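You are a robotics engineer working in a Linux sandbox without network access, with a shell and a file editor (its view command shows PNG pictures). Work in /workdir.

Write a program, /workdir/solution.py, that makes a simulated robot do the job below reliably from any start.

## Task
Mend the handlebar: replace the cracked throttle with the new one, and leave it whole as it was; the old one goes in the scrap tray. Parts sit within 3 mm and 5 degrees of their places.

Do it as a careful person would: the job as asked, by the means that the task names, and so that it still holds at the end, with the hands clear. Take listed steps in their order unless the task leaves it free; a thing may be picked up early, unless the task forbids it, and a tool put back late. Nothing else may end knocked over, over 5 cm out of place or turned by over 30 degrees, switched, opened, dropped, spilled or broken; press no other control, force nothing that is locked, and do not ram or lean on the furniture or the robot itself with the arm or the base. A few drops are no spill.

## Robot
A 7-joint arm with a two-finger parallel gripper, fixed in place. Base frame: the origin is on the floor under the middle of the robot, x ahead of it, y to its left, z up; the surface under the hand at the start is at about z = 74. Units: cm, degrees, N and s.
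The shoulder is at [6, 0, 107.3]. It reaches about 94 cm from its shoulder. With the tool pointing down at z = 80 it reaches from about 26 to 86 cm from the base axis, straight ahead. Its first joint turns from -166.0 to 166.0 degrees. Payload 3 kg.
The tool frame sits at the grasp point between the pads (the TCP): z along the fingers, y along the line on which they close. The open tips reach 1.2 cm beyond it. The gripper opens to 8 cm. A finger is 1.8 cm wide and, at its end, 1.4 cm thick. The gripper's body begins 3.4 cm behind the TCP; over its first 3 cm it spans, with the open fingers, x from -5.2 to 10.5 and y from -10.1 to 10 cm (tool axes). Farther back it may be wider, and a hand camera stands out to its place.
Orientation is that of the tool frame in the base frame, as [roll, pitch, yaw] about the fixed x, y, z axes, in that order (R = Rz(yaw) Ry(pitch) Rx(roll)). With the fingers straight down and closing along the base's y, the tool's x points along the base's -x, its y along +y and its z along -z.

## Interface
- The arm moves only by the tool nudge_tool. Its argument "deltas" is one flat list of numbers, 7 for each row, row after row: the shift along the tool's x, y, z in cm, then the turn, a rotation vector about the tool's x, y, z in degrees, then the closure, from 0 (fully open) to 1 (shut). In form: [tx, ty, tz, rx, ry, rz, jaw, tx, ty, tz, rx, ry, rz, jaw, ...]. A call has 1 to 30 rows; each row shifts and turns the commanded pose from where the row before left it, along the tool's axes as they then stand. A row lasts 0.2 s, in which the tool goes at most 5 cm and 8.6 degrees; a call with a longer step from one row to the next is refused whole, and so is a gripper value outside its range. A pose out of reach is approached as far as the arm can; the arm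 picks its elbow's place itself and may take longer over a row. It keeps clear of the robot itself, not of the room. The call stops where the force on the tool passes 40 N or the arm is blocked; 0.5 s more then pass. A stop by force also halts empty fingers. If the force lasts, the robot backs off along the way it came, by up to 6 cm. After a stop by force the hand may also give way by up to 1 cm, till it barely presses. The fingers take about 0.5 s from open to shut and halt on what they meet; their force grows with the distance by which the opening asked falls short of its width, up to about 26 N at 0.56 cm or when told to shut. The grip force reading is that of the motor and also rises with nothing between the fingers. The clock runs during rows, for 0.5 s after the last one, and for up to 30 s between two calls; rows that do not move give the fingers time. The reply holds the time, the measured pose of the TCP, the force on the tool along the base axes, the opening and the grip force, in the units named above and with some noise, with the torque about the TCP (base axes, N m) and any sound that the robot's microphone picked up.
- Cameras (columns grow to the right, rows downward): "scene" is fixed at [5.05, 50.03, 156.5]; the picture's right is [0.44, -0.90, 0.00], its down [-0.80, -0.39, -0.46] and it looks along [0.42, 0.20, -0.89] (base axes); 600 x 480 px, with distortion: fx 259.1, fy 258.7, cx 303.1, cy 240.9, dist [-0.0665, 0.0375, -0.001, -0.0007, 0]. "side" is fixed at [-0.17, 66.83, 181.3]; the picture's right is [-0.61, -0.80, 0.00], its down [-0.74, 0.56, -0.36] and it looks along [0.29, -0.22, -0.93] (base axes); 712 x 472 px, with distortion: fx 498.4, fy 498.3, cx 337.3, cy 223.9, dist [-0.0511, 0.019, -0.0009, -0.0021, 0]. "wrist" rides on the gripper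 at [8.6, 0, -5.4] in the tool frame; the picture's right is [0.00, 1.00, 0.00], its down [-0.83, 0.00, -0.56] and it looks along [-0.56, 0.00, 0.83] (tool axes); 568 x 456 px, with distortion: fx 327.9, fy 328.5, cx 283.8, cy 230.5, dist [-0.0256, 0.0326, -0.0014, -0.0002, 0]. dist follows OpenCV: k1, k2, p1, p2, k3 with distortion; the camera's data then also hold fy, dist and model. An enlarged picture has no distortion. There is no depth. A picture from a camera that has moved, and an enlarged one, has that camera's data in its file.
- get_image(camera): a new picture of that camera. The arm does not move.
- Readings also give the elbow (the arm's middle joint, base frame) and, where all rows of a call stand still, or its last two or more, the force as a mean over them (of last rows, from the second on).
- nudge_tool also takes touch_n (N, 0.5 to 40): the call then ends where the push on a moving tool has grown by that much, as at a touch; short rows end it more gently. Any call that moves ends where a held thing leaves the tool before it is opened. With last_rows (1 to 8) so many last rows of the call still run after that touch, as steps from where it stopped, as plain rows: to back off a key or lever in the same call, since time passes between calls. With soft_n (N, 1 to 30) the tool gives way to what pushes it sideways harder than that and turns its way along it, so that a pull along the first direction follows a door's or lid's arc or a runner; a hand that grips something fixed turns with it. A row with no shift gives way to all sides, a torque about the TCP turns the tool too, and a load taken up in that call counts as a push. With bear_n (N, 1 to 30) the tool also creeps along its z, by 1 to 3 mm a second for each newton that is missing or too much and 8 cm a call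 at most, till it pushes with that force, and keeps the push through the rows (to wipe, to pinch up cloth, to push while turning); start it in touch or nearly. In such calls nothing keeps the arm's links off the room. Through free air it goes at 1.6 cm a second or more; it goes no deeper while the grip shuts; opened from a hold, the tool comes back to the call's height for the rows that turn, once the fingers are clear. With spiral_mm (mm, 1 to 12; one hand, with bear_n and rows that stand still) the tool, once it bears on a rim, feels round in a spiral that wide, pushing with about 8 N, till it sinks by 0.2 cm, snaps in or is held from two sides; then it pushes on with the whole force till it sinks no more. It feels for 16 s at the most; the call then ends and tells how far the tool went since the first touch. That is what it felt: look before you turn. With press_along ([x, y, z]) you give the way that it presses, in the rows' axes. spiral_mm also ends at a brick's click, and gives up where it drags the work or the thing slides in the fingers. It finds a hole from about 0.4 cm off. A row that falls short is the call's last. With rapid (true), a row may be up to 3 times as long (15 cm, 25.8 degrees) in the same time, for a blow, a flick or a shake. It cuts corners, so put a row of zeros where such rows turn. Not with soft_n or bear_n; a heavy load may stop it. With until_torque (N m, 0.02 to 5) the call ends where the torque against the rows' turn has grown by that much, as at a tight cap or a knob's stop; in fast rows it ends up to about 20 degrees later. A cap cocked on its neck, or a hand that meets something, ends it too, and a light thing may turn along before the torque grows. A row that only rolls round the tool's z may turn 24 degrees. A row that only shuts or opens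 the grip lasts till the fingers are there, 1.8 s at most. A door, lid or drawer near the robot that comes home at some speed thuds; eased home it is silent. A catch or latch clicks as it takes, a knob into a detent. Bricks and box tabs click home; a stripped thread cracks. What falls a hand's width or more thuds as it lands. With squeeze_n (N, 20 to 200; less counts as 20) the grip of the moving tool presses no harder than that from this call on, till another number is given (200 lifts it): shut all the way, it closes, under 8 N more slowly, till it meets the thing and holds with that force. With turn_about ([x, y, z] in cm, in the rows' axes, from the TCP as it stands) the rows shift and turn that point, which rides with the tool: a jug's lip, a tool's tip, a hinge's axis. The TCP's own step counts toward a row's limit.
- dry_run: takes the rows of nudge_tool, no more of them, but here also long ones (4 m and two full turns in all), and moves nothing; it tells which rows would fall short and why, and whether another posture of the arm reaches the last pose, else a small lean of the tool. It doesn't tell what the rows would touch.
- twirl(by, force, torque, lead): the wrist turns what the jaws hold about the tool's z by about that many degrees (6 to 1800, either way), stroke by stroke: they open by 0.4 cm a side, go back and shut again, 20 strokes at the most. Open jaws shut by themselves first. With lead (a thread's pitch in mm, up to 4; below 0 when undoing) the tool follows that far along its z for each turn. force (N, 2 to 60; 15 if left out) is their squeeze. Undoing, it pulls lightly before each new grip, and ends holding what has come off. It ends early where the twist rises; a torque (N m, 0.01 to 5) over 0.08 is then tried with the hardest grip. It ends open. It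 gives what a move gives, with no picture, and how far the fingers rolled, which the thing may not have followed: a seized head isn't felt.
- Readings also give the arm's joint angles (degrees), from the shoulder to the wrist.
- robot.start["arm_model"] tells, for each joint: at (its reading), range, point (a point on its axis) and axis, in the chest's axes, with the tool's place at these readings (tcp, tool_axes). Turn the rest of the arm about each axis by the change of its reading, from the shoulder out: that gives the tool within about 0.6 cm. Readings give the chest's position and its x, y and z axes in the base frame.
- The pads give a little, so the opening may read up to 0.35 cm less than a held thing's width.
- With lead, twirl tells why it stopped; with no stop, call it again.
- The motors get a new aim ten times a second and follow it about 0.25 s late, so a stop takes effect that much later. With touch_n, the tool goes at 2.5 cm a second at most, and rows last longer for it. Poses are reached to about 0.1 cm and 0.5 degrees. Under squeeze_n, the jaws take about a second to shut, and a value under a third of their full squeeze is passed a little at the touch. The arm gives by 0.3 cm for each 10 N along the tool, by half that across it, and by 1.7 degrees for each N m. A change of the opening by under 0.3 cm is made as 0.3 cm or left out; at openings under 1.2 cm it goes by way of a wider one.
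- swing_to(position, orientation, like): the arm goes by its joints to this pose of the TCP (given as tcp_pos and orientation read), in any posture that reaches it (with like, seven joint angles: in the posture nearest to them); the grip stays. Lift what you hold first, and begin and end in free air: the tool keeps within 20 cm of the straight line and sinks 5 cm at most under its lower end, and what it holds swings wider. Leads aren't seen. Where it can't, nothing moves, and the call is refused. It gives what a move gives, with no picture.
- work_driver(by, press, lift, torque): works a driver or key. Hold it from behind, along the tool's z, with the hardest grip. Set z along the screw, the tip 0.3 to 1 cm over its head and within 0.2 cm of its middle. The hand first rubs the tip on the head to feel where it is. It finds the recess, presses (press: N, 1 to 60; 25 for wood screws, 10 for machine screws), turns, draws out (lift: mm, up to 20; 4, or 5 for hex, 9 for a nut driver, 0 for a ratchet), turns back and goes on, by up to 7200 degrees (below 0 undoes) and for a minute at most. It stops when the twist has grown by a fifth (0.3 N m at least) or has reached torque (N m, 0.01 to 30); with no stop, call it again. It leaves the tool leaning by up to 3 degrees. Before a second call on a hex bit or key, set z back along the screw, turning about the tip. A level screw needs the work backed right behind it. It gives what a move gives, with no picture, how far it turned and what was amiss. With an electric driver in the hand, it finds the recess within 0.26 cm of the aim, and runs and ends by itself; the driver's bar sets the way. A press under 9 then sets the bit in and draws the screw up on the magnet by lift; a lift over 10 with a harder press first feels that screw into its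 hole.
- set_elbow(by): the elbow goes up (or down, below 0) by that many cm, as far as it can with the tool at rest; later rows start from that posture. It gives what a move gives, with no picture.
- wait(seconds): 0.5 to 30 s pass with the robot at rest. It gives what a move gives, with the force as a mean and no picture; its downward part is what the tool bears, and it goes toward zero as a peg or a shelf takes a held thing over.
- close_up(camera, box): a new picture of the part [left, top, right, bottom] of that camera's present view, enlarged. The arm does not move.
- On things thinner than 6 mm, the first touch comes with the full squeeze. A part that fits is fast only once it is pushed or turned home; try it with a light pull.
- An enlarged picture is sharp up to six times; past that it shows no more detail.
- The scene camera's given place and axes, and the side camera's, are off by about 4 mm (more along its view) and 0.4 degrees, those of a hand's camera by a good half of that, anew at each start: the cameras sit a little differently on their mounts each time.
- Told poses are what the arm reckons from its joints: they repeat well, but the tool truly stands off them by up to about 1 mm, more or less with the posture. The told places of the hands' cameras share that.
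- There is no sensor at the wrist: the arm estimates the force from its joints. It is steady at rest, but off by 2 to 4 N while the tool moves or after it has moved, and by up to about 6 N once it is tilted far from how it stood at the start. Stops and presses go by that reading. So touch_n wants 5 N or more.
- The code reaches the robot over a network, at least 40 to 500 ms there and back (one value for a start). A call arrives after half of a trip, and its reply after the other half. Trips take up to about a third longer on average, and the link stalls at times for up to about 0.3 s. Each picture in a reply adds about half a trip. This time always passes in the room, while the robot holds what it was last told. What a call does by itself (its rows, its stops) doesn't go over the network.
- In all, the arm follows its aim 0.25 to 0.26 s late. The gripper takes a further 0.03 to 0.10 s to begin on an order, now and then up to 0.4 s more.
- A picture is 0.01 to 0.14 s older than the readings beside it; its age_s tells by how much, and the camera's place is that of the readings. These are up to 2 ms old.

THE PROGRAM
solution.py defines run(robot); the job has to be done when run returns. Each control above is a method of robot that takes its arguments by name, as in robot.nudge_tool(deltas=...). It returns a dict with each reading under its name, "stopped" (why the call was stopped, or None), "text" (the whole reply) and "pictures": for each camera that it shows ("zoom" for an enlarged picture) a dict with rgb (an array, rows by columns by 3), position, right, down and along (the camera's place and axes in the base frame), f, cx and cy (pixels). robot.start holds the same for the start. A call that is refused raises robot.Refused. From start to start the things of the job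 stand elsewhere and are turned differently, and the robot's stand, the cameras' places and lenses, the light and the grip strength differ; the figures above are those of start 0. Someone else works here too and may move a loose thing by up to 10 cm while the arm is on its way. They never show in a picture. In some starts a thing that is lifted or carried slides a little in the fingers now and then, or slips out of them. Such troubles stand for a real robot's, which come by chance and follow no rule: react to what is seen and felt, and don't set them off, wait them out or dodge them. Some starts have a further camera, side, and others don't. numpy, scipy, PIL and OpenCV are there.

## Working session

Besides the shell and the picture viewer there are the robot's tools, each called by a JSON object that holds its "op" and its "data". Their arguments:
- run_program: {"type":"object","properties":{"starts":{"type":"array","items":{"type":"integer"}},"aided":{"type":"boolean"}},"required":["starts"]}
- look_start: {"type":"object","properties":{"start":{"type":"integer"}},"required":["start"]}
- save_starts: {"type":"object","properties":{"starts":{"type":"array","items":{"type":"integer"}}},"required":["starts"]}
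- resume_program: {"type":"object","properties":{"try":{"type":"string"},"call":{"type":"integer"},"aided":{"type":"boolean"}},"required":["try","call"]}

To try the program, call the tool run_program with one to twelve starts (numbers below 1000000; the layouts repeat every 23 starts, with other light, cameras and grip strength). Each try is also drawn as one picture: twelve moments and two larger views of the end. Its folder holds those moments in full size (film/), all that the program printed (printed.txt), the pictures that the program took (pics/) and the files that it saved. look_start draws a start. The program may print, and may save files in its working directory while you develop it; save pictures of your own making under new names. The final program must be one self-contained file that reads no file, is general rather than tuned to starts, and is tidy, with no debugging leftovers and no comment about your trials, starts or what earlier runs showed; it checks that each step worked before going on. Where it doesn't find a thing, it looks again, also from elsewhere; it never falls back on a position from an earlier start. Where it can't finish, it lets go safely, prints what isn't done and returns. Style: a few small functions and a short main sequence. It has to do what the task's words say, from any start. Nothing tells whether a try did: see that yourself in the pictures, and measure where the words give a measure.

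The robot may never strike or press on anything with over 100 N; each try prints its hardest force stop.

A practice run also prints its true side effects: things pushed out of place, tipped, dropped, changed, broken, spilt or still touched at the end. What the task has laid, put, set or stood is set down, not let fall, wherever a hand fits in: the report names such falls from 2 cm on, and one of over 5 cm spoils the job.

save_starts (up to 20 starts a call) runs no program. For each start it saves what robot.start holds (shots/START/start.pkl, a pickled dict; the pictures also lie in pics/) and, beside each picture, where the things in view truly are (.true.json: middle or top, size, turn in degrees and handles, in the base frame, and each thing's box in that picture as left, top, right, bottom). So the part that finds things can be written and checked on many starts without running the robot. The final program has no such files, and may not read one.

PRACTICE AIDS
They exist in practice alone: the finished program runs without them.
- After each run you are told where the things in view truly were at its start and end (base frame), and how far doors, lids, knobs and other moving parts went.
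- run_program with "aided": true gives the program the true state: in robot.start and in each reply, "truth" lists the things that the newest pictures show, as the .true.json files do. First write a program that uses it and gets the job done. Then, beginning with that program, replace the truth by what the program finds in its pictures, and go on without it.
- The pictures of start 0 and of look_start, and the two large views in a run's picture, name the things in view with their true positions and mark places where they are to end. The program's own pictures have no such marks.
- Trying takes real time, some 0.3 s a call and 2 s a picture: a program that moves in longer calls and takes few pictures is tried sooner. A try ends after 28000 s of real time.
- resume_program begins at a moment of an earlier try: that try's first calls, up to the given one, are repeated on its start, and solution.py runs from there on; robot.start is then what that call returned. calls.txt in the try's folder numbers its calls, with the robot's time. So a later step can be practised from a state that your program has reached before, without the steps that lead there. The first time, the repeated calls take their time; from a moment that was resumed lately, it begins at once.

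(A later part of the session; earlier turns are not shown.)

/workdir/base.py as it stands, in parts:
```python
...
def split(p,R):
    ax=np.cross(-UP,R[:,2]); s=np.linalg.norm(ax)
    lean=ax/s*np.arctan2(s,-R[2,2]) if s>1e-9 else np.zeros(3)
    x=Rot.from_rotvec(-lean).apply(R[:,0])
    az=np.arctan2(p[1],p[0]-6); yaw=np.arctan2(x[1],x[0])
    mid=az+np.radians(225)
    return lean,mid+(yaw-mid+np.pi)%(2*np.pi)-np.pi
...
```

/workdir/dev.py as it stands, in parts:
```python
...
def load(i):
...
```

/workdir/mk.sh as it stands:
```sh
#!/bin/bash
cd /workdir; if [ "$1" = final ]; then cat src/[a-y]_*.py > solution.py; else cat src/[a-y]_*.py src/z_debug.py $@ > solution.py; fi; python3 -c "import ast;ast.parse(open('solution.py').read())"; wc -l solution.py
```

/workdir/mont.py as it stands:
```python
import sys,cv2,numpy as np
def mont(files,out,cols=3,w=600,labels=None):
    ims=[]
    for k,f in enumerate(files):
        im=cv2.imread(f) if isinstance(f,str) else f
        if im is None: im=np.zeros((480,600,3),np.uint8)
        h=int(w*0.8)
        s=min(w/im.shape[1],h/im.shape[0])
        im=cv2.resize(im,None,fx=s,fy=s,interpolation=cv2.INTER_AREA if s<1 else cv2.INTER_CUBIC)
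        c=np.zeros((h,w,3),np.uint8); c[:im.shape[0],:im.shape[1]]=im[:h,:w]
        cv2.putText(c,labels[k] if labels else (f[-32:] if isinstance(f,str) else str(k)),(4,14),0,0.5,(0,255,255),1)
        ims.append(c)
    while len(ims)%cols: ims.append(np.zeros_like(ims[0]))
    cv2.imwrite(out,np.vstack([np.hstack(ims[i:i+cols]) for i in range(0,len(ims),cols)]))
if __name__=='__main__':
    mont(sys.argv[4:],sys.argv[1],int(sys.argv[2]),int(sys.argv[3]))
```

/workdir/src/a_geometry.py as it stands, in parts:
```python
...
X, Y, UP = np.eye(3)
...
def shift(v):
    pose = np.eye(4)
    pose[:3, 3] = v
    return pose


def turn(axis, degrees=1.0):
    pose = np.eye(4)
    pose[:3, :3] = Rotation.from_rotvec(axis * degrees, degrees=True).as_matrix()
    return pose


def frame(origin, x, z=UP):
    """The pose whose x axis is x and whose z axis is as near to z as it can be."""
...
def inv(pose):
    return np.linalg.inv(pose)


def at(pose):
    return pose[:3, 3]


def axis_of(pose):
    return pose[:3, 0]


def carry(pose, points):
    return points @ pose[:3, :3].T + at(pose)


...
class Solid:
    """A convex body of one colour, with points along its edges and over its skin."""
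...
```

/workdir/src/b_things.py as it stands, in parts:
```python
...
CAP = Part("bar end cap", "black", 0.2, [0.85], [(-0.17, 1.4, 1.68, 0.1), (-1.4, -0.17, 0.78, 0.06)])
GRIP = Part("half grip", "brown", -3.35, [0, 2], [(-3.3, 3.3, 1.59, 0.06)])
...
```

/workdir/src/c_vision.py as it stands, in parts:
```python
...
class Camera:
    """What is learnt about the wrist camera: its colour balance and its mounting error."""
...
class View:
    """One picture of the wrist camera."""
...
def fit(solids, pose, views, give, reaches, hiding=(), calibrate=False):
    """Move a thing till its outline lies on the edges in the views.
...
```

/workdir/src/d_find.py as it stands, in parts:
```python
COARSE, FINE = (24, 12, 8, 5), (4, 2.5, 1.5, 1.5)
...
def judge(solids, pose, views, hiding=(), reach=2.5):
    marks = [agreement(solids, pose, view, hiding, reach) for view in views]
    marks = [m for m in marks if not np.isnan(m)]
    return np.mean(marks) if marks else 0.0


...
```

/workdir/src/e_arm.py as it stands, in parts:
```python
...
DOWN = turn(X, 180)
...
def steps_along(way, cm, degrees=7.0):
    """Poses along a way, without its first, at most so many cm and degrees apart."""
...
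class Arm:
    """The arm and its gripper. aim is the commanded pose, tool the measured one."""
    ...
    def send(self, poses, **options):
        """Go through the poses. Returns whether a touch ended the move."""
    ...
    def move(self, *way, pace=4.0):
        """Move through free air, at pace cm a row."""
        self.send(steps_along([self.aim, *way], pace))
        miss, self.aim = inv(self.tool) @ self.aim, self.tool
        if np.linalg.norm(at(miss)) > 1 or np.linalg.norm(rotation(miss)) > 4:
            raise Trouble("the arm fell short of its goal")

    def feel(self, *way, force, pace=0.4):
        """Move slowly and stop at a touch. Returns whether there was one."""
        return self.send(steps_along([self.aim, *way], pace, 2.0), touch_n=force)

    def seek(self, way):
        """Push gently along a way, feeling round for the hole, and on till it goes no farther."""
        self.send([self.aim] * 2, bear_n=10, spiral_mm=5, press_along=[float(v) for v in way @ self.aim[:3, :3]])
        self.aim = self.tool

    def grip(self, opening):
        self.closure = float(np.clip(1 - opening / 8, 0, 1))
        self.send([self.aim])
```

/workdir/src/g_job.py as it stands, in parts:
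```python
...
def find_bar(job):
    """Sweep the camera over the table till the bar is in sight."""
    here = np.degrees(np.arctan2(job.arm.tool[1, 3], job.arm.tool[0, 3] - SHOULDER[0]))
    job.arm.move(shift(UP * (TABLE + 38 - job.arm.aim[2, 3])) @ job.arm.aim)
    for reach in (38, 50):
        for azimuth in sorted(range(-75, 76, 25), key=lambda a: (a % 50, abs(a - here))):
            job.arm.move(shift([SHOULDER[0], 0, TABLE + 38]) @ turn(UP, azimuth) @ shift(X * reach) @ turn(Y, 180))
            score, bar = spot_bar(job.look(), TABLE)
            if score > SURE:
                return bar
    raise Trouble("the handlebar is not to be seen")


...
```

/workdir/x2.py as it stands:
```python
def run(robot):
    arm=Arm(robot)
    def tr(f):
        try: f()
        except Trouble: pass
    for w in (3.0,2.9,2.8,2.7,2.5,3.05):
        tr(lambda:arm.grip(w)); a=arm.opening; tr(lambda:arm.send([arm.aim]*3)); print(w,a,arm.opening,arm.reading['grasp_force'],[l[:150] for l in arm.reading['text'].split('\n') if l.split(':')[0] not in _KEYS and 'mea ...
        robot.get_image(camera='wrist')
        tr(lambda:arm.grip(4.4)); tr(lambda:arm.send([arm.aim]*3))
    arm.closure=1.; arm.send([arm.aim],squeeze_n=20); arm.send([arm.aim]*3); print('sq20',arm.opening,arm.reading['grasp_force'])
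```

{"op": "resume_program", "data": {"try": "015_start18", "call": 121, "aided": true}}

```text
start 18: the program ran to its end; ended at 249 s after 32 calls; force stops 0; side effects: hb grip is still touched; picture: runs/017_start18/film.png
truly, at the start (base frame, cm): new throttle middle [39.1, 31.4, 77.3], turned -57.0 degrees; spacer collar middle [46.5, 40.6, 84.5], turned 45.0 degrees; half grip middle [49.3, 37.8, 84.5], turned 135.0 degrees; bar end cap middle [51.8, 35.3, 84.5], turned 135.0 degrees; cracked throttle middle [43.7, 43.4, 84.5], turned -45.0 degrees; scrap tray top [19.2, 46.0, 74.4], turned -45.0 degrees; parts rest middle [45.3, 22.0, 75.0], turned -57.0 degrees
truly, at the end (base frame, cm): new throttle middle [43.7, 43.4, 84.5], turned 45.0 degrees; spacer collar middle [46.5, 40.6, 84.5], turned 45.0 degrees; half grip middle [50.5, 14.3, 77.2], turned 32.0 degrees; bar end cap middle [53.5, 9.8, 77.3], turned 63.0 degrees; cracked throttle middle [19.3, 45.4, 76.5], turned 94.0 degrees; scrap tray top [19.2, 46.0, 74.4], turned -45.0 degrees; parts rest middle [45.5, 22.1, 75.0], turned -57.0 degrees; leaflet middle [70.9, 54.0, 87.3], turned -53.0 degrees; scrap tray middle [19.2, 46.0, 75.5], turned -45.0 degrees
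3.0 3.05 3.05 1.5 []
2.9 2.97 2.97 3.3 []
2.8 2.94 2.94 2.9 []
2.7 2.86 2.86 4.1 []
2.5 2.75 2.75 6.1 []
3.05 3.1 3.1 0.6 []
sq20 2.32 19.5
```

```bash
cd /workdir; ls runs/017_start18/pics runs/016_start18/pics | tr '\n' ' '; python3 - <<'EOF'
import glob,cv2
from mont import mont
fs=sorted(glob.glob('runs/017_start18/pics/*wrist.png'))
mont([cv2.imread(f)[170:456,130:440] for f in fs],'pics/m1.png',4,465)
EOF
```

```text
runs/016_start18/pics: 153_wrist.json 153_wrist.png 157_wrist.json 157_wrist.png  runs/017_start18/pics: 154_wrist.json 154_wrist.png 159_wrist.json 159_wrist.png 165_wrist.json 165_wrist.png 170_wrist.json 170_wrist.png 176_wrist.json 176_wrist.png 181_wrist.json 181_wrist.png 
```

View /workdir/pics/m1.png

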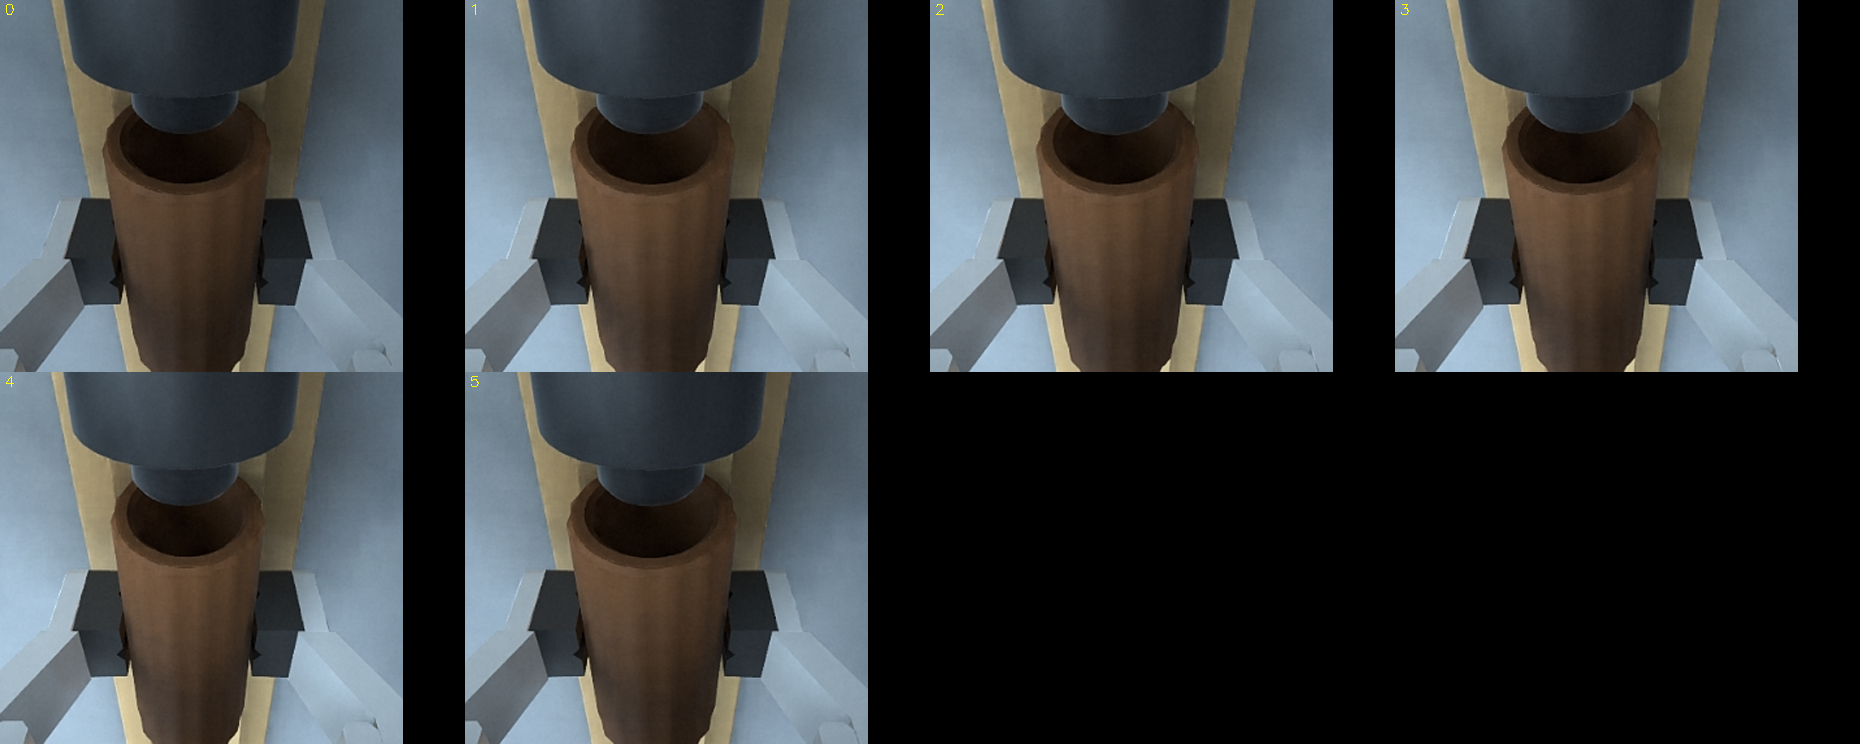

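```bash
cd /workdir; cat >> dev.py <<'EOF'
import json
def pic(f):
    d=json.load(open(f[:-4]+'.json')); p={k:(np.array(v) if isinstance(v,list) else v) for k,v in d.items()}
    p['rgb']=cv2.imread(f)[:,:,::-1]; return p
def state(run):
    S=pickle.load(open(glob.glob(f'/workdir/runs/{run}*/state.pkl')[0],'rb'))
    cam=Camera.__new__(Camera); cam.mount,cam.error,cam.white=S['mount'],S['error'],S['white']
    return S,cam
EOF
cat runs/017_start18/pics/154_wrist.json | head -c 700; cat > t7.py <<'EOF'
from dev import *
S,cam=state('015'); P=S['places']
fs=['runs/016_start18/pics/153_wrist.png']+sorted(glob.glob('runs/017_start18/pics/*wrist.png'))
for f,op in zip(fs,[3.21,3.05,2.97,2.94,2.86,2.75,3.1]):
    v=View(pic(f),cam,op); g=P['half grip']; g=frame(at(g),axis_of(g)); out=[]
    for add,k in ((0,0),(0,.5),(0.05,0),(0.05,.5)):
        sy=min(1,(op+add)/3.18); so=[Solid(GRIP.solids[0].corners*[1,sy,1+k*(1-sy)],'brown',.3)]
        p=fit(so,g,[v],(.5,.5,.5,0,6,6),COARSE[1:]+FINE,[(CAP.solids,P['bar end cap'])])
        out.append('%s %.2f'%(at(inv(v.tool)@p),judge(so,p,[v],[(CAP.solids,P['bar end cap'])])))
    print(op,*out)
EOF
python3 t7.py
```

```text
{"position": [55.1, 7.3, 83.26], "right": [-0.8392, -0.5438, 0.0022], "down": [-0.4589, 0.7105, 0.5335], "along": [-0.2917, 0.4466, -0.8458], "f": 327.9, "cx": 283.8, "cy": 230.5, "fy": 328.5, "dist": [-0.0256, 0.0326, -0.0014, -0.0002, 0], "model": "radial", "age_s": 0.087}3.21 [0.03 0.04 0.2 ] 0.72 [0.03 0.04 0.2 ] 0.72 [0.03 0.04 0.2 ] 0.72 [0.03 0.04 0.2 ] 0.72
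3.05 [0.04 0.04 0.17] 0.67 [0.03 0.04 0.18] 0.68 [-0.04  0.04  0.25] 0.69 [-0.04  0.04  0.26] 0.68
2.97 [0.05 0.04 0.15] 0.69 [0.03 0.04 0.16] 0.70 [-0.03  0.04  0.23] 0.69 [-0.04  0.04  0.24] 0.70
2.94 [0.05 0.04 0.15] 0.68 [0.02 0.04 0.17] 0.68 [-0.03  0.04  0.24] 0.65 [-0.05  0.04  0.25] 0.67
2.86 [0.06 0.04 0.15] 0.70 [0.03 0.04 0.18] 0.71 [-0.02  0.04  0.23] 0.68 [-0.05  0.04  0.25] 0.68
2.75 [0.07 0.04 0.11] 0.66 [0.02 0.04 0.14] 0.65 [-0.02  0.04  0.19] 0.67 [-0.06  0.04  0.23] 0.66
3.1 [-0.01  0.03  0.17] 0.73 [-0.02  0.03  0.18] 0.73 [-0.09  0.03  0.25] 0.72 [-0.09  0.03  0.25] 0.73
```

```bash
cd /workdir; python3 - <<'EOF'
import pickle,numpy as np
S=pickle.load(open('runs/015_start18/state.pkl','rb'))
open('x2.py','w').write('''
def run(robot):
    bar=np.array(%s)
    arm=Arm(robot); R=bar[:3,:3]; home=arm.tool
    def P(u,n,z): return bar@shift([u,n-.06,z+0.22])@DOWN
    def rep(tag): print(tag,carry(inv(bar),at(arm.tool))-[0,-.06,.22],'op',arm.opening,arm.reading['grasp_force'],(np.array(arm.reading['force'])@R).round(),'t',arm.reading['time_s'],[l[:100] for l in arm.reading['text'].split('\\n') if l.split(':')[0] not in _KEYS and 'mean force' not in l],[carry(inv(bar),np.array(t['centre'])) for t in arm.reading['truth'] if t['name']=='half grip'])
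    arm.grip(2.9); arm.move(shift(UP*7.3)@home,pace=1); arm.move(P(5,0,0),pace=2); robot.get_image(camera='wrist')
    for w,n,z in [(2.9,0,0),(2.9,.25,0),(2.5,0,0),(2.5,0,-.3),(0,0,0),(0,.3,0)]:
      try:
        arm.grip(w); arm.move(P(4.4,n,z),pace=.5); arm.move(P(3.9,n,z),pace=.5); rep('before')
        arm.seek(-R[:,0]); robot.get_image(camera='wrist'); arm.send([arm.aim]); rep('%%g %%g %%g'%%(w,n,z))
        d=5.5-carry(inv(bar),at(arm.tool))[0]; arm.move(shift(R[:,0]*d)@arm.aim,pace=.5)
      except Trouble: pass
'''%S['places']['handlebar'].round(5).tolist())
EOF
./mk.sh x2.py
```

```text
976 solution.py
```

{"op": "resume_program", "data": {"try": "015_start18", "call": 121, "aided": true}}

```text
start 18: the program ran to its end; ended at 316 s after 37 calls; force stops 0; side effects: none; picture: runs/018_start18/film.png
truly, at the start (base frame, cm): new throttle middle [39.1, 31.4, 77.3], turned -57.0 degrees; spacer collar middle [46.5, 40.6, 84.5], turned 45.0 degrees; half grip middle [49.3, 37.8, 84.5], turned 135.0 degrees; bar end cap middle [51.8, 35.3, 84.5], turned 135.0 degrees; cracked throttle middle [43.7, 43.4, 84.5], turned -45.0 degrees; scrap tray top [19.2, 46.0, 74.4], turned -45.0 degrees; parts rest middle [45.3, 22.0, 75.0], turned -57.0 degrees
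truly, at the end (base frame, cm): new throttle middle [43.7, 43.4, 84.5], turned 45.0 degrees; spacer collar middle [46.5, 40.6, 84.5], turned 45.0 degrees; half grip middle [58.9, 27.4, 75.6], turned 171.0 degrees; cracked throttle middle [19.3, 45.4, 76.5], turned 94.0 degrees; scrap tray top [19.2, 46.0, 74.4], turned -45.0 degrees; parts rest middle [45.5, 22.1, 75.0], turned -57.0 degrees; leaflet middle [70.9, 54.0, 87.3], turned -53.0 degrees; scrap tray middle [19.2, 46.0, 75.5], turned -45.0 degrees
before [3.92 0.02 0.06] op 3.0 2.3 [ 0. -0. -2.] t 226.0 [] [array([ 3.85,  0.01, -0.03])]
2.9 0 0 [-4.1   0.03  0.04] op 3.13 5.3 [1. 1. 0.] t 239.8 [] [array([-1.81,  0.02, -0.01])]
before [ 3.84  0.25 -0.02] op 3.13 5.1 [ 2.  0. -1.] t 247.8 [] [array([ 6.19,  0.22, -0.03])]
2.9 0.25 0 [-4.16 -0.04 -0.01] op 3.16 5.7 [ 1. -1. -0.] t 259.2 [] [array([-0.89, -0.05, -0.02])]
before [3.98 0.02 0.06] op 3.13 13.9 [ 2. -1. -1.] t 267.2 [] [array([ 7.25,  0.01, -0.03])]
2.5 0 0 [-4.1  -0.03 -0.01] op 3.13 14.2 [ 2. -1. -1.] t 281.0 [] [array([-0.89, -0.05, -0.02])]
before [ 3.94 -0.01 -0.35] op 3.13 14.0 [ 1. -0. -1.] t 288.9 [] [array([ 7.24,  0.01, -0.33])]
T0: stopped in row 2: it sank and bears again, or is held from two sides; the commanded pose i
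before [ 3.91 -0.04  0.  ] op 3.13 21.2 [ 1. -1. -1.] t 298.7 [] [array([ 6.75, -0.06, -1.93])]
T0: stopped in row 2: it sank and bears again, or is held from two sides; the commanded pose i
before [3.87 0.26 0.01] op 3.1 20.2 [ 2. -0. -1.] t 311.5 [] [array([6.83, 0.15, 2.37])]
T0: stopped in row 2: the held thing left the tool; the commanded pose is now the measured one
```

```bash
cd /workdir; python3 - <<'EOF'
s=open('x2.py').read()
a=s.index('    def rep(tag)')
s=s[:a]+'''    def tr(): return carry(inv(bar),np.array([t['centre'] for t in arm.reading['truth'] if t['name']=='half grip'][0]))
    def rep(): print('u%.1f s%.1f,%.1f op%.2f F%s'%(carry(inv(bar),at(arm.tool))[0],*(tr()-carry(inv(bar),at(arm.tool)))[[0,2]],arm.opening,(np.array(arm.reading['force'])@R).round().astype(int)),end=' | ')
    for w in (2.5,0,2.9):
        print('\\nw',w); arm.grip(w); arm.move(shift(UP*7.3)@home,pace=1); arm.move(P(5,0,0),pace=2); arm.move(P(3.9,0,0),pace=.5); robot.get_image(camera='wrist'); arm.send([arm.aim]); rep()
        for u in (3.2,2.9,2.6,2.2,1.5,.5,-.5,-1.5):
            t=arm.feel(P(u,0,0),force=20,pace=.2); rep()
            if t: break
        s=(tr()-carry(inv(bar),at(arm.tool)))[0]
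        arm.move(P(6,0,0),pace=.5); d=shift(-axis_of(home)*s)
        arm.move(d@shift(UP*7.3)@home); arm.move(d@shift(UP*.1)@home,pace=1); arm.grip(4.6); arm.move(home,pace=1); arm.send([arm.aim]*5)
'''
open('x2.py','w').write(s)
EOF
./mk.sh x2.py
```

```text
978 solution.py
```

{"op": "resume_program", "data": {"try": "015_start18", "call": 121, "aided": true}}

```text
start 18: the program crashed; ended at 270 s after 35 calls; force stops 1, the hardest at 40 N; side effects: none; picture: runs/019_start18/film.png
truly, at the start (base frame, cm): new throttle middle [39.1, 31.4, 77.3], turned -57.0 degrees; spacer collar middle [46.5, 40.6, 84.5], turned 45.0 degrees; half grip middle [49.3, 37.8, 84.5], turned 135.0 degrees; bar end cap middle [51.8, 35.3, 84.5], turned 135.0 degrees; cracked throttle middle [43.7, 43.4, 84.5], turned -45.0 degrees; scrap tray top [19.2, 46.0, 74.4], turned -45.0 degrees; parts rest middle [45.3, 22.0, 75.0], turned -57.0 degrees
truly, at the end (base frame, cm): new throttle middle [43.7, 43.4, 84.5], turned 45.0 degrees; spacer collar middle [46.5, 40.6, 84.5], turned 45.0 degrees; half grip middle [52.9, 37.0, 75.6], turned -84.0 degrees; cracked throttle middle [19.3, 45.4, 76.5], turned 94.0 degrees; scrap tray top [19.2, 46.0, 74.4], turned -45.0 degrees; parts rest middle [45.4, 22.1, 75.0], turned -57.0 degrees; leaflet middle [70.9, 54.0, 87.3], turned -53.0 degrees; scrap tray middle [19.2, 46.0, 75.5], turned -45.0 degrees

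w 2.5
u3.9 s0.0,-0.2 op2.78 F[ 1  0 -2] | u3.3 s-0.0,-0.3 op2.78 F[ 1  0 -2] | u3.1 s-0.0,-0.3 op2.75 F[ 5 -1 -1] | u2.9 s0.1,-0.3 op2.81 F[ 8 -1 -2] | u2.6 s0.4,-0.3 op2.86 F[ 8 -2 -1] | u2.1 s1.0,-0.3 op2.94 F[10 -3 -2] | u1.0 s1.4,-0.4 op2.97 F[11 -3 -1] | u-0.3 s1.4,-0.4 op3.10 F[ 3 -2  0] | u-1.2 s1.4,-0.4 op3.13 F[ 6 -2  3] | 
w 0
u3.9 s-0.1,-0.2 op2.24 F[ 0  0 -1] | u3.4 s-0.2,-0.3 op2.24 F[ 3 -1  1] | u3.4 s-0.2,-0.2 op2.27 F[10  2 -1] | u3.4 s-0.2,-0.2 op2.24 F[14  1  1] | u3.0 s0.3,-0.2 op2.27 F[15 -1  1] | u2.4 s0.9,-0.2 op2.27 F[17 -1  1] | u1.3 s1.9,-0.2 op2.27 F[17  0  0] | u0.3 s3.0,-0.2 op2.32 F[16  0  1] | u-0.8 s5.0,-6.0 op2.21 F[14 -2  0] | T0: stopped in row 7: the force on the tool passed its limit at 40 N (the readings are from af
Traceback (most recent call last):
  File "solution.py", line 977, in run
    arm.move(P(6,0,0),pace=.5); d=shift(-axis_of(home)*s)
    ~~~~~~~~^^^^^^^^^^^^^^^^^^
  File "solution.py", line 492, in move
    self.send(steps_along([self.aim, *way], pace))
    ~~~~~~~~~^^^^^^^^^^^^^^^^^^^^^^^^^^^^^^^^^^^^^
  File "solution.py", line 487, in send
    raise Trouble(self.reading["stopped"])
<run_path>.Trouble: stopped in row 7: the force on the tool passed its limit at 40 N (the readings are from after the stop); the commanded pose is now the measured one
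```

```bash
cd /workdir; python3 - <<'EOF'
s=open('x2.py').read()
a=s.index('    for w in (2.5')
s=s[:a]+'''    for w,n,z in ((2.7,0,0),(2.9,0,0),(3.0,0,0),(2.7,.12,0),(2.7,0,.18),(2.9,.12,-.15)):
        print('\\nw',w,n,z); arm.grip(w); arm.move(shift(UP*7.3)@home,pace=1); arm.move(P(5,n,z),pace=2); arm.move(P(3.9,n,z),pace=.5); robot.get_image(camera='wrist'); arm.send([arm.aim]); rep()
        for u in (3.1,2.8,2.8,2.8,2.3,1.8,1.2):
            arm.send(steps_along([arm.aim,P(u,n,z)],.15)+[P(u,n,z)]*2); rep()
        s=(tr()-carry(inv(bar),at(arm.tool)))[0]
        arm.move(P(6,0,0),pace=.5); d=shift(-axis_of(home)*s)
        arm.move(d@shift(UP*7.3)@home); arm.move(d@shift(UP*.1)@home,pace=1); arm.grip(4.6); arm.move(home,pace=1); arm.send([arm.aim]*5)
'''
open('x2.py','w').write(s)
EOF
./mk.sh x2.py
```

```text
977 solution.py
```

{"op": "resume_program", "data": {"try": "015_start18", "call": 121, "aided": true}}

```text
start 18: the program ran to its end; ended at 400 s after 114 calls; force stops 0; side effects: none; picture: runs/020_start18/film.png
truly, at the start (base frame, cm): new throttle middle [39.1, 31.4, 77.3], turned -57.0 degrees; spacer collar middle [46.5, 40.6, 84.5], turned 45.0 degrees; half grip middle [49.3, 37.8, 84.5], turned 135.0 degrees; bar end cap middle [51.8, 35.3, 84.5], turned 135.0 degrees; cracked throttle middle [43.7, 43.4, 84.5], turned -45.0 degrees; scrap tray top [19.2, 46.0, 74.4], turned -45.0 degrees; parts rest middle [45.3, 22.0, 75.0], turned -57.0 degrees
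truly, at the end (base frame, cm): new throttle middle [43.7, 43.4, 84.5], turned 45.0 degrees; spacer collar middle [46.5, 40.6, 84.5], turned 45.0 degrees; half grip middle [50.6, 14.3, 77.2], turned -147.0 degrees; bar end cap middle [53.6, 9.6, 77.3], turned 54.0 degrees; cracked throttle middle [19.3, 45.4, 76.5], turned 94.0 degrees; scrap tray top [19.2, 46.0, 74.4], turned -45.0 degrees; parts rest middle [45.6, 21.9, 75.0], turned -57.0 degrees; leaflet middle [70.9, 54.0, 87.3], turned -53.0 degrees; scrap tray middle [19.2, 46.0, 75.5], turned -45.0 degrees

w 2.7 0 0
u4.0 s0.0,-0.3 op2.89 F[ 1  0 -2] | u3.1 s-0.1,-0.3 op2.86 F[ 3 -1 -1] | u3.0 s0.1,-0.3 op2.92 F[ 6 -1 -1] | u3.0 s0.1,-0.3 op2.94 F[ 6 -1 -1] | u3.0 s0.0,-0.3 op2.94 F[ 5 -1 -1] | u2.6 s0.4,-0.3 op3.00 F[ 7 -1 -1] | u2.0 s0.5,-0.3 op3.00 F[ 6 -1 -1] | u1.2 s0.5,-0.3 op3.10 F[1 0 0] | 
w 2.9 0 0
u3.9 s-0.0,-0.2 op3.02 F[ 2  0 -1] | u3.1 s0.0,-0.2 op3.02 F[ 0 -1 -1] | u2.8 s0.3,-0.2 op3.02 F[ 3  0 -1] | u2.8 s0.2,-0.2 op3.02 F[ 3 -1 -1] | u2.8 s0.2,-0.2 op3.02 F[ 2 -1 -2] | u2.3 s0.7,-0.4 op3.02 F[ 3  0 -1] | u1.8 s0.9,-0.4 op3.05 F[ 2  0 -1] | u1.2 s1.0,-0.5 op3.08 F[ 2 -1 -1] | 
w 3.0 0 0
u3.9 s0.0,-0.3 op3.08 F[ 1 -1  0] | u3.2 s-0.0,-0.3 op3.08 F[ 1 -1 -1] | u2.9 s-0.0,-0.3 op3.08 F[ 1 -2  0] | u2.9 s-0.0,-0.3 op3.08 F[ 1 -3  0] | u2.9 s-0.0,-0.3 op3.08 F[ 1 -2  0] | u2.3 s0.1,-0.5 op3.08 F[ 1 -3  0] | u1.9 s0.3,-0.5 op3.10 F[ 3 -3  1] | u1.3 s0.7,-0.6 op3.10 F[ 3 -3  1] | 
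w 2.7 0.12 0
u3.9 s0.1,-0.2 op2.86 F[2 0 0] | u3.1 s0.1,-0.3 op2.86 F[ 4 -2 -1] | u2.8 s0.3,-0.3 op2.86 F[ 4 -2 -1] | u2.8 s0.3,-0.4 op2.86 F[ 4 -2 -1] | u2.8 s0.3,-0.3 op2.86 F[ 4 -3 -1] | u2.4 s0.7,-0.4 op2.86 F[ 5 -3 -2] | u1.9 s1.2,-0.6 op2.89 F[ 4 -4 -2] | u1.4 s1.6,-0.7 op2.92 F[ 6 -4 -3] | 
w 2.7 0 0.18
u3.9 s-0.1,-0.2 op2.86 F[ 1  0 -1] | u3.3 s0.0,-0.2 op2.89 F[4 0 0] | u3.0 s0.3,-0.2 op2.89 F[5 1 0] | u3.0 s0.3,-0.2 op2.89 F[5 1 0] | u3.0 s0.3,-0.2 op2.89 F[5 1 0] | u2.5 s0.6,-0.1 op2.92 F[ 5 -1 -1] | u2.1 s0.9,-0.1 op2.97 F[ 7  0 -1] | u1.4 s1.1,0.0 op3.02 F[ 6  0 -1] | 
w 2.9 0.12 -0.15
u4.0 s0.1,-0.3 op3.00 F[ 2  0 -1] | u3.1 s0.1,-0.3 op3.00 F[ 1  0 -1] | u2.7 s0.4,-0.3 op2.97 F[ 3 -1 -1] | u2.7 s0.4,-0.3 op2.97 F[ 3 -2 -1] | u2.7 s0.4,-0.3 op2.97 F[ 3 -2 -1] | u2.3 s0.8,-0.6 op3.00 F[ 3 -2 -2] | u1.9 s1.1,-0.8 op3.00 F[ 3 -3 -1] | u1.3 s1.5,-1.4 op3.05 F[ 4 -5 -2] |
```

```bash
cd /workdir; python3 - <<'EOF'
import pickle,numpy as np
S=pickle.load(open('runs/015_start18/state.pkl','rb'))
open('x2h.py','w').write('''
def run(robot):
    bar=np.array(%s)
    arm=Arm(robot); R=bar[:3,:3]; home=arm.tool; ax=axis_of(home)*[1,1,0]; home=frame(at(home),ax,-UP)
    def tr(): return carry(inv(bar),np.array([t['centre'] for t in arm.reading['truth'] if t['name']=='half grip'][0]))
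    def rel(): return tr()-carry(inv(bar),at(arm.tool))
    def safe(f,*a,**k):
        try: f(*a,**k)
        except Trouble: pass
    def rep(): print('in%%.1f s%%.1f z%%.1f op%%.2f F%%d'%%(3.3-tr()[0],rel()[0]+spot,rel()[2],arm.opening,(np.array(arm.reading['force'])@R)[0]),end=' | ')
    for name,spot,w,n,z,tech in TRIALS:
        def P(d,roll=0,pitch=0): return bar@shift([-d,n-.08,z-0.03])@turn(X,roll)@turn(Y,pitch)@shift([3.3+spot,0,.26])@DOWN
        h=home@shift(X*spot); arm.move(h,pace=1); arm.move(h)
        print('\\n',name,spot,w,n,z,end=': '); safe(arm.grip,w); arm.move(shift(UP*7.3)@h,pace=1); arm.move(P(-1.7),pace=2); arm.move(P(-.6),pace=.5); arm.move(P(-.5)); robot.get_image(camera='wrist')
        def go(ps): arm.send(ps); rep()
        try: tech(arm,P,go)
        except Trouble: pass
        s=rel()[0]; arm.aim=arm.tool
        arm.move(P(-2.5),pace=.5); d=shift(-axis_of(home)*s)
        arm.move(d@shift(UP*7.3)@home); arm.move(d@shift(UP*(.15-rel()[2]-.26))@home,pace=1); arm.grip(4.6); arm.send([arm.aim]*3)
        c=carry(bar,tr()); home=shift(ax*((c-at(home))@ax))@home
def line(P,a,b,step): return [P(d) for d in np.linspace(a,b,int(abs(b-a)/step)+1)[1:]]
'''%S['places']['handlebar'].round(5).tolist())
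EOF
cat > x2.py <<'EOF'
def slow(arm,P,go): go(line(P,-.5,1,.15)); go(line(P,1,2.5,.15))
def fast(arm,P,go): go(line(P,-.5,2.5,.7))
def two(arm,P,go): go(line(P,-.5,.6,.15)); arm.grip(2.6); go(line(P,.6,2.5,.2))
def wig(arm,P,go): go([P(d,8*np.sin(k*np.pi/3)) for k,d in enumerate(np.linspace(-.5,2.5,25))])
TRIALS=[(t.__name__,0,w,0,0,t) for t,w in ((slow,3.0),(slow,2.9),(slow,2.7),(fast,3.0),(fast,2.9),(fast,2.7),(two,3.0),(wig,2.9),(wig,2.7))]
EOF
./mk.sh x2h.py x2.py
```

```text
990 solution.py
```

{"op": "resume_program", "data": {"try": "015_start18", "call": 121, "aided": true}}

```text
start 18: the program ran to its end; ended at 431 s after 131 calls; force stops 0; side effects: none; picture: runs/021_start18/film.png
truly, at the start (base frame, cm): new throttle middle [39.1, 31.4, 77.3], turned -57.0 degrees; spacer collar middle [46.5, 40.6, 84.5], turned 45.0 degrees; half grip middle [49.3, 37.8, 84.5], turned 135.0 degrees; bar end cap middle [51.8, 35.3, 84.5], turned 135.0 degrees; cracked throttle middle [43.7, 43.4, 84.5], turned -45.0 degrees; scrap tray top [19.2, 46.0, 74.4], turned -45.0 degrees; parts rest middle [45.3, 22.0, 75.0], turned -57.0 degrees
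truly, at the end (base frame, cm): new throttle middle [43.7, 43.4, 84.5], turned 45.0 degrees; spacer collar middle [46.5, 40.6, 84.5], turned 45.0 degrees; half grip middle [50.2, 14.8, 77.2], turned -147.0 degrees; bar end cap middle [53.6, 9.5, 77.3], turned 54.0 degrees; cracked throttle middle [19.3, 45.4, 76.5], turned 94.0 degrees; scrap tray top [19.2, 46.0, 74.4], turned -45.0 degrees; parts rest middle [45.6, 21.9, 75.0], turned -57.0 degrees; leaflet middle [70.9, 54.0, 87.3], turned -53.0 degrees; scrap tray middle [19.2, 46.0, 75.5], turned -45.0 degrees

 slow 0 3.0 0 0: in0.7 s0.2 z-0.4 op3.05 F2 | in2.1 s0.3 z-0.4 op3.16 F3 | 
 slow 0 2.9 0 0: in0.3 s0.6 z-0.4 op2.97 F3 | in0.8 s1.5 z-0.7 op3.05 F3 | 
 slow 0 2.7 0 0: in0.2 s0.6 z-0.6 op2.89 F6 | in0.7 s1.6 z-1.0 op3.05 F7 | 
 fast 0 3.0 0 0: T0: stopped in row 1: the held thing left the tool; the commanded pose is now the measured one
in-10.1 s12.7 z-7.5 op2.97 F1 | 
 fast 0 2.9 0 0: in2.1 s0.4 z-0.4 op3.10 F2 | 
 fast 0 2.7 0 0: in2.1 s0.3 z-0.4 op3.13 F2 | 
 two 0 3.0 0 0: in0.5 s0.1 z-0.5 op3.05 F2 | in2.1 s0.1 z-0.4 op3.13 F8 | 
 wig 0 2.9 0 0: in2.3 s0.2 z-0.4 op3.13 F0 | 
 wig 0 2.7 0 0: in2.5 s0.1 z-0.4 op3.13 F1 |
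```

```bash
cd /workdir; cat > x2.py <<'EOF'
def wig(arm,P,go): go([P(d,8*np.sin(k*np.pi/3)) for k,d in enumerate(np.linspace(-.5,2.5,25))])
def wig2(arm,P,go): go([P(d,[0,7,14,7,0,-7,-14,-7][k%8]) for k,d in enumerate(np.linspace(-.3,2.2,25))])
OFF=[(.1,0),(-.1,0),(0,.17),(0,-.17),(.1,-.12)]
TRIALS=[(t.__name__,0,w,n,z,t) for t,w in ((wig,2.7),(wig2,2.7),(wig2,2.4)) for n,z in OFF]
EOF
./mk.sh x2h.py x2.py
```

```text
989 solution.py
```

{"op": "resume_program", "data": {"try": "015_start18", "call": 121, "aided": true}}

```text
start 18: the program ran to its end; ended at 594 s after 210 calls; force stops 0; side effects: none; picture: runs/022_start18/film.png
truly, at the start (base frame, cm): new throttle middle [39.1, 31.4, 77.3], turned -57.0 degrees; spacer collar middle [46.5, 40.6, 84.5], turned 45.0 degrees; half grip middle [49.3, 37.8, 84.5], turned 135.0 degrees; bar end cap middle [51.8, 35.3, 84.5], turned 135.0 degrees; cracked throttle middle [43.7, 43.4, 84.5], turned -45.0 degrees; scrap tray top [19.2, 46.0, 74.4], turned -45.0 degrees; parts rest middle [45.3, 22.0, 75.0], turned -57.0 degrees
truly, at the end (base frame, cm): new throttle middle [43.7, 43.4, 84.5], turned 45.0 degrees; spacer collar middle [46.5, 40.6, 84.5], turned 45.0 degrees; half grip middle [50.3, 14.8, 77.2], turned -147.0 degrees; bar end cap middle [53.5, 9.7, 77.3], turned 65.0 degrees; cracked throttle middle [19.3, 45.4, 76.5], turned 94.0 degrees; scrap tray top [19.2, 46.0, 74.4], turned -45.0 degrees; parts rest middle [45.5, 22.1, 75.0], turned -57.0 degrees; leaflet middle [70.9, 54.0, 87.3], turned -53.0 degrees; scrap tray middle [19.2, 46.0, 75.5], turned -45.0 degrees

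 wig 0 2.7 0.1 0: in2.1 s0.5 z-0.2 op3.13 F1 | 
 wig 0 2.7 -0.1 0: in2.2 s0.4 z-0.4 op3.13 F3 | 
 wig 0 2.7 0 0.17: in2.2 s0.4 z-0.3 op3.13 F0 | 
 wig 0 2.7 0 -0.17: in2.3 s0.2 z-0.3 op3.13 F1 | 
 wig 0 2.7 0.1 -0.12: in2.1 s0.4 z-0.3 op3.13 F2 | 
 wig2 0 2.7 0.1 0: in2.0 s0.1 z-0.4 op3.13 F2 | 
 wig2 0 2.7 -0.1 0: in2.0 s0.1 z-0.3 op3.13 F1 | 
 wig2 0 2.7 0 0.17: in2.1 s-0.0 z-0.3 op3.13 F0 | 
 wig2 0 2.7 0 -0.17: in1.9 s0.2 z-0.4 op3.13 F0 | 
 wig2 0 2.7 0.1 -0.12: in1.9 s0.3 z-0.4 op3.13 F1 | 
 wig2 0 2.4 0.1 0: in1.9 s0.2 z-0.3 op3.10 F3 | 
 wig2 0 2.4 -0.1 0: in2.0 s0.1 z-0.4 op3.10 F3 | 
 wig2 0 2.4 0 0.17: in2.1 s0.1 z-0.2 op3.10 F0 | 
 wig2 0 2.4 0 -0.17: in1.8 s0.1 z-0.4 op3.10 F7 | 
 wig2 0 2.4 0.1 -0.12: in2.1 s0.1 z-0.3 op3.10 F2 |
```

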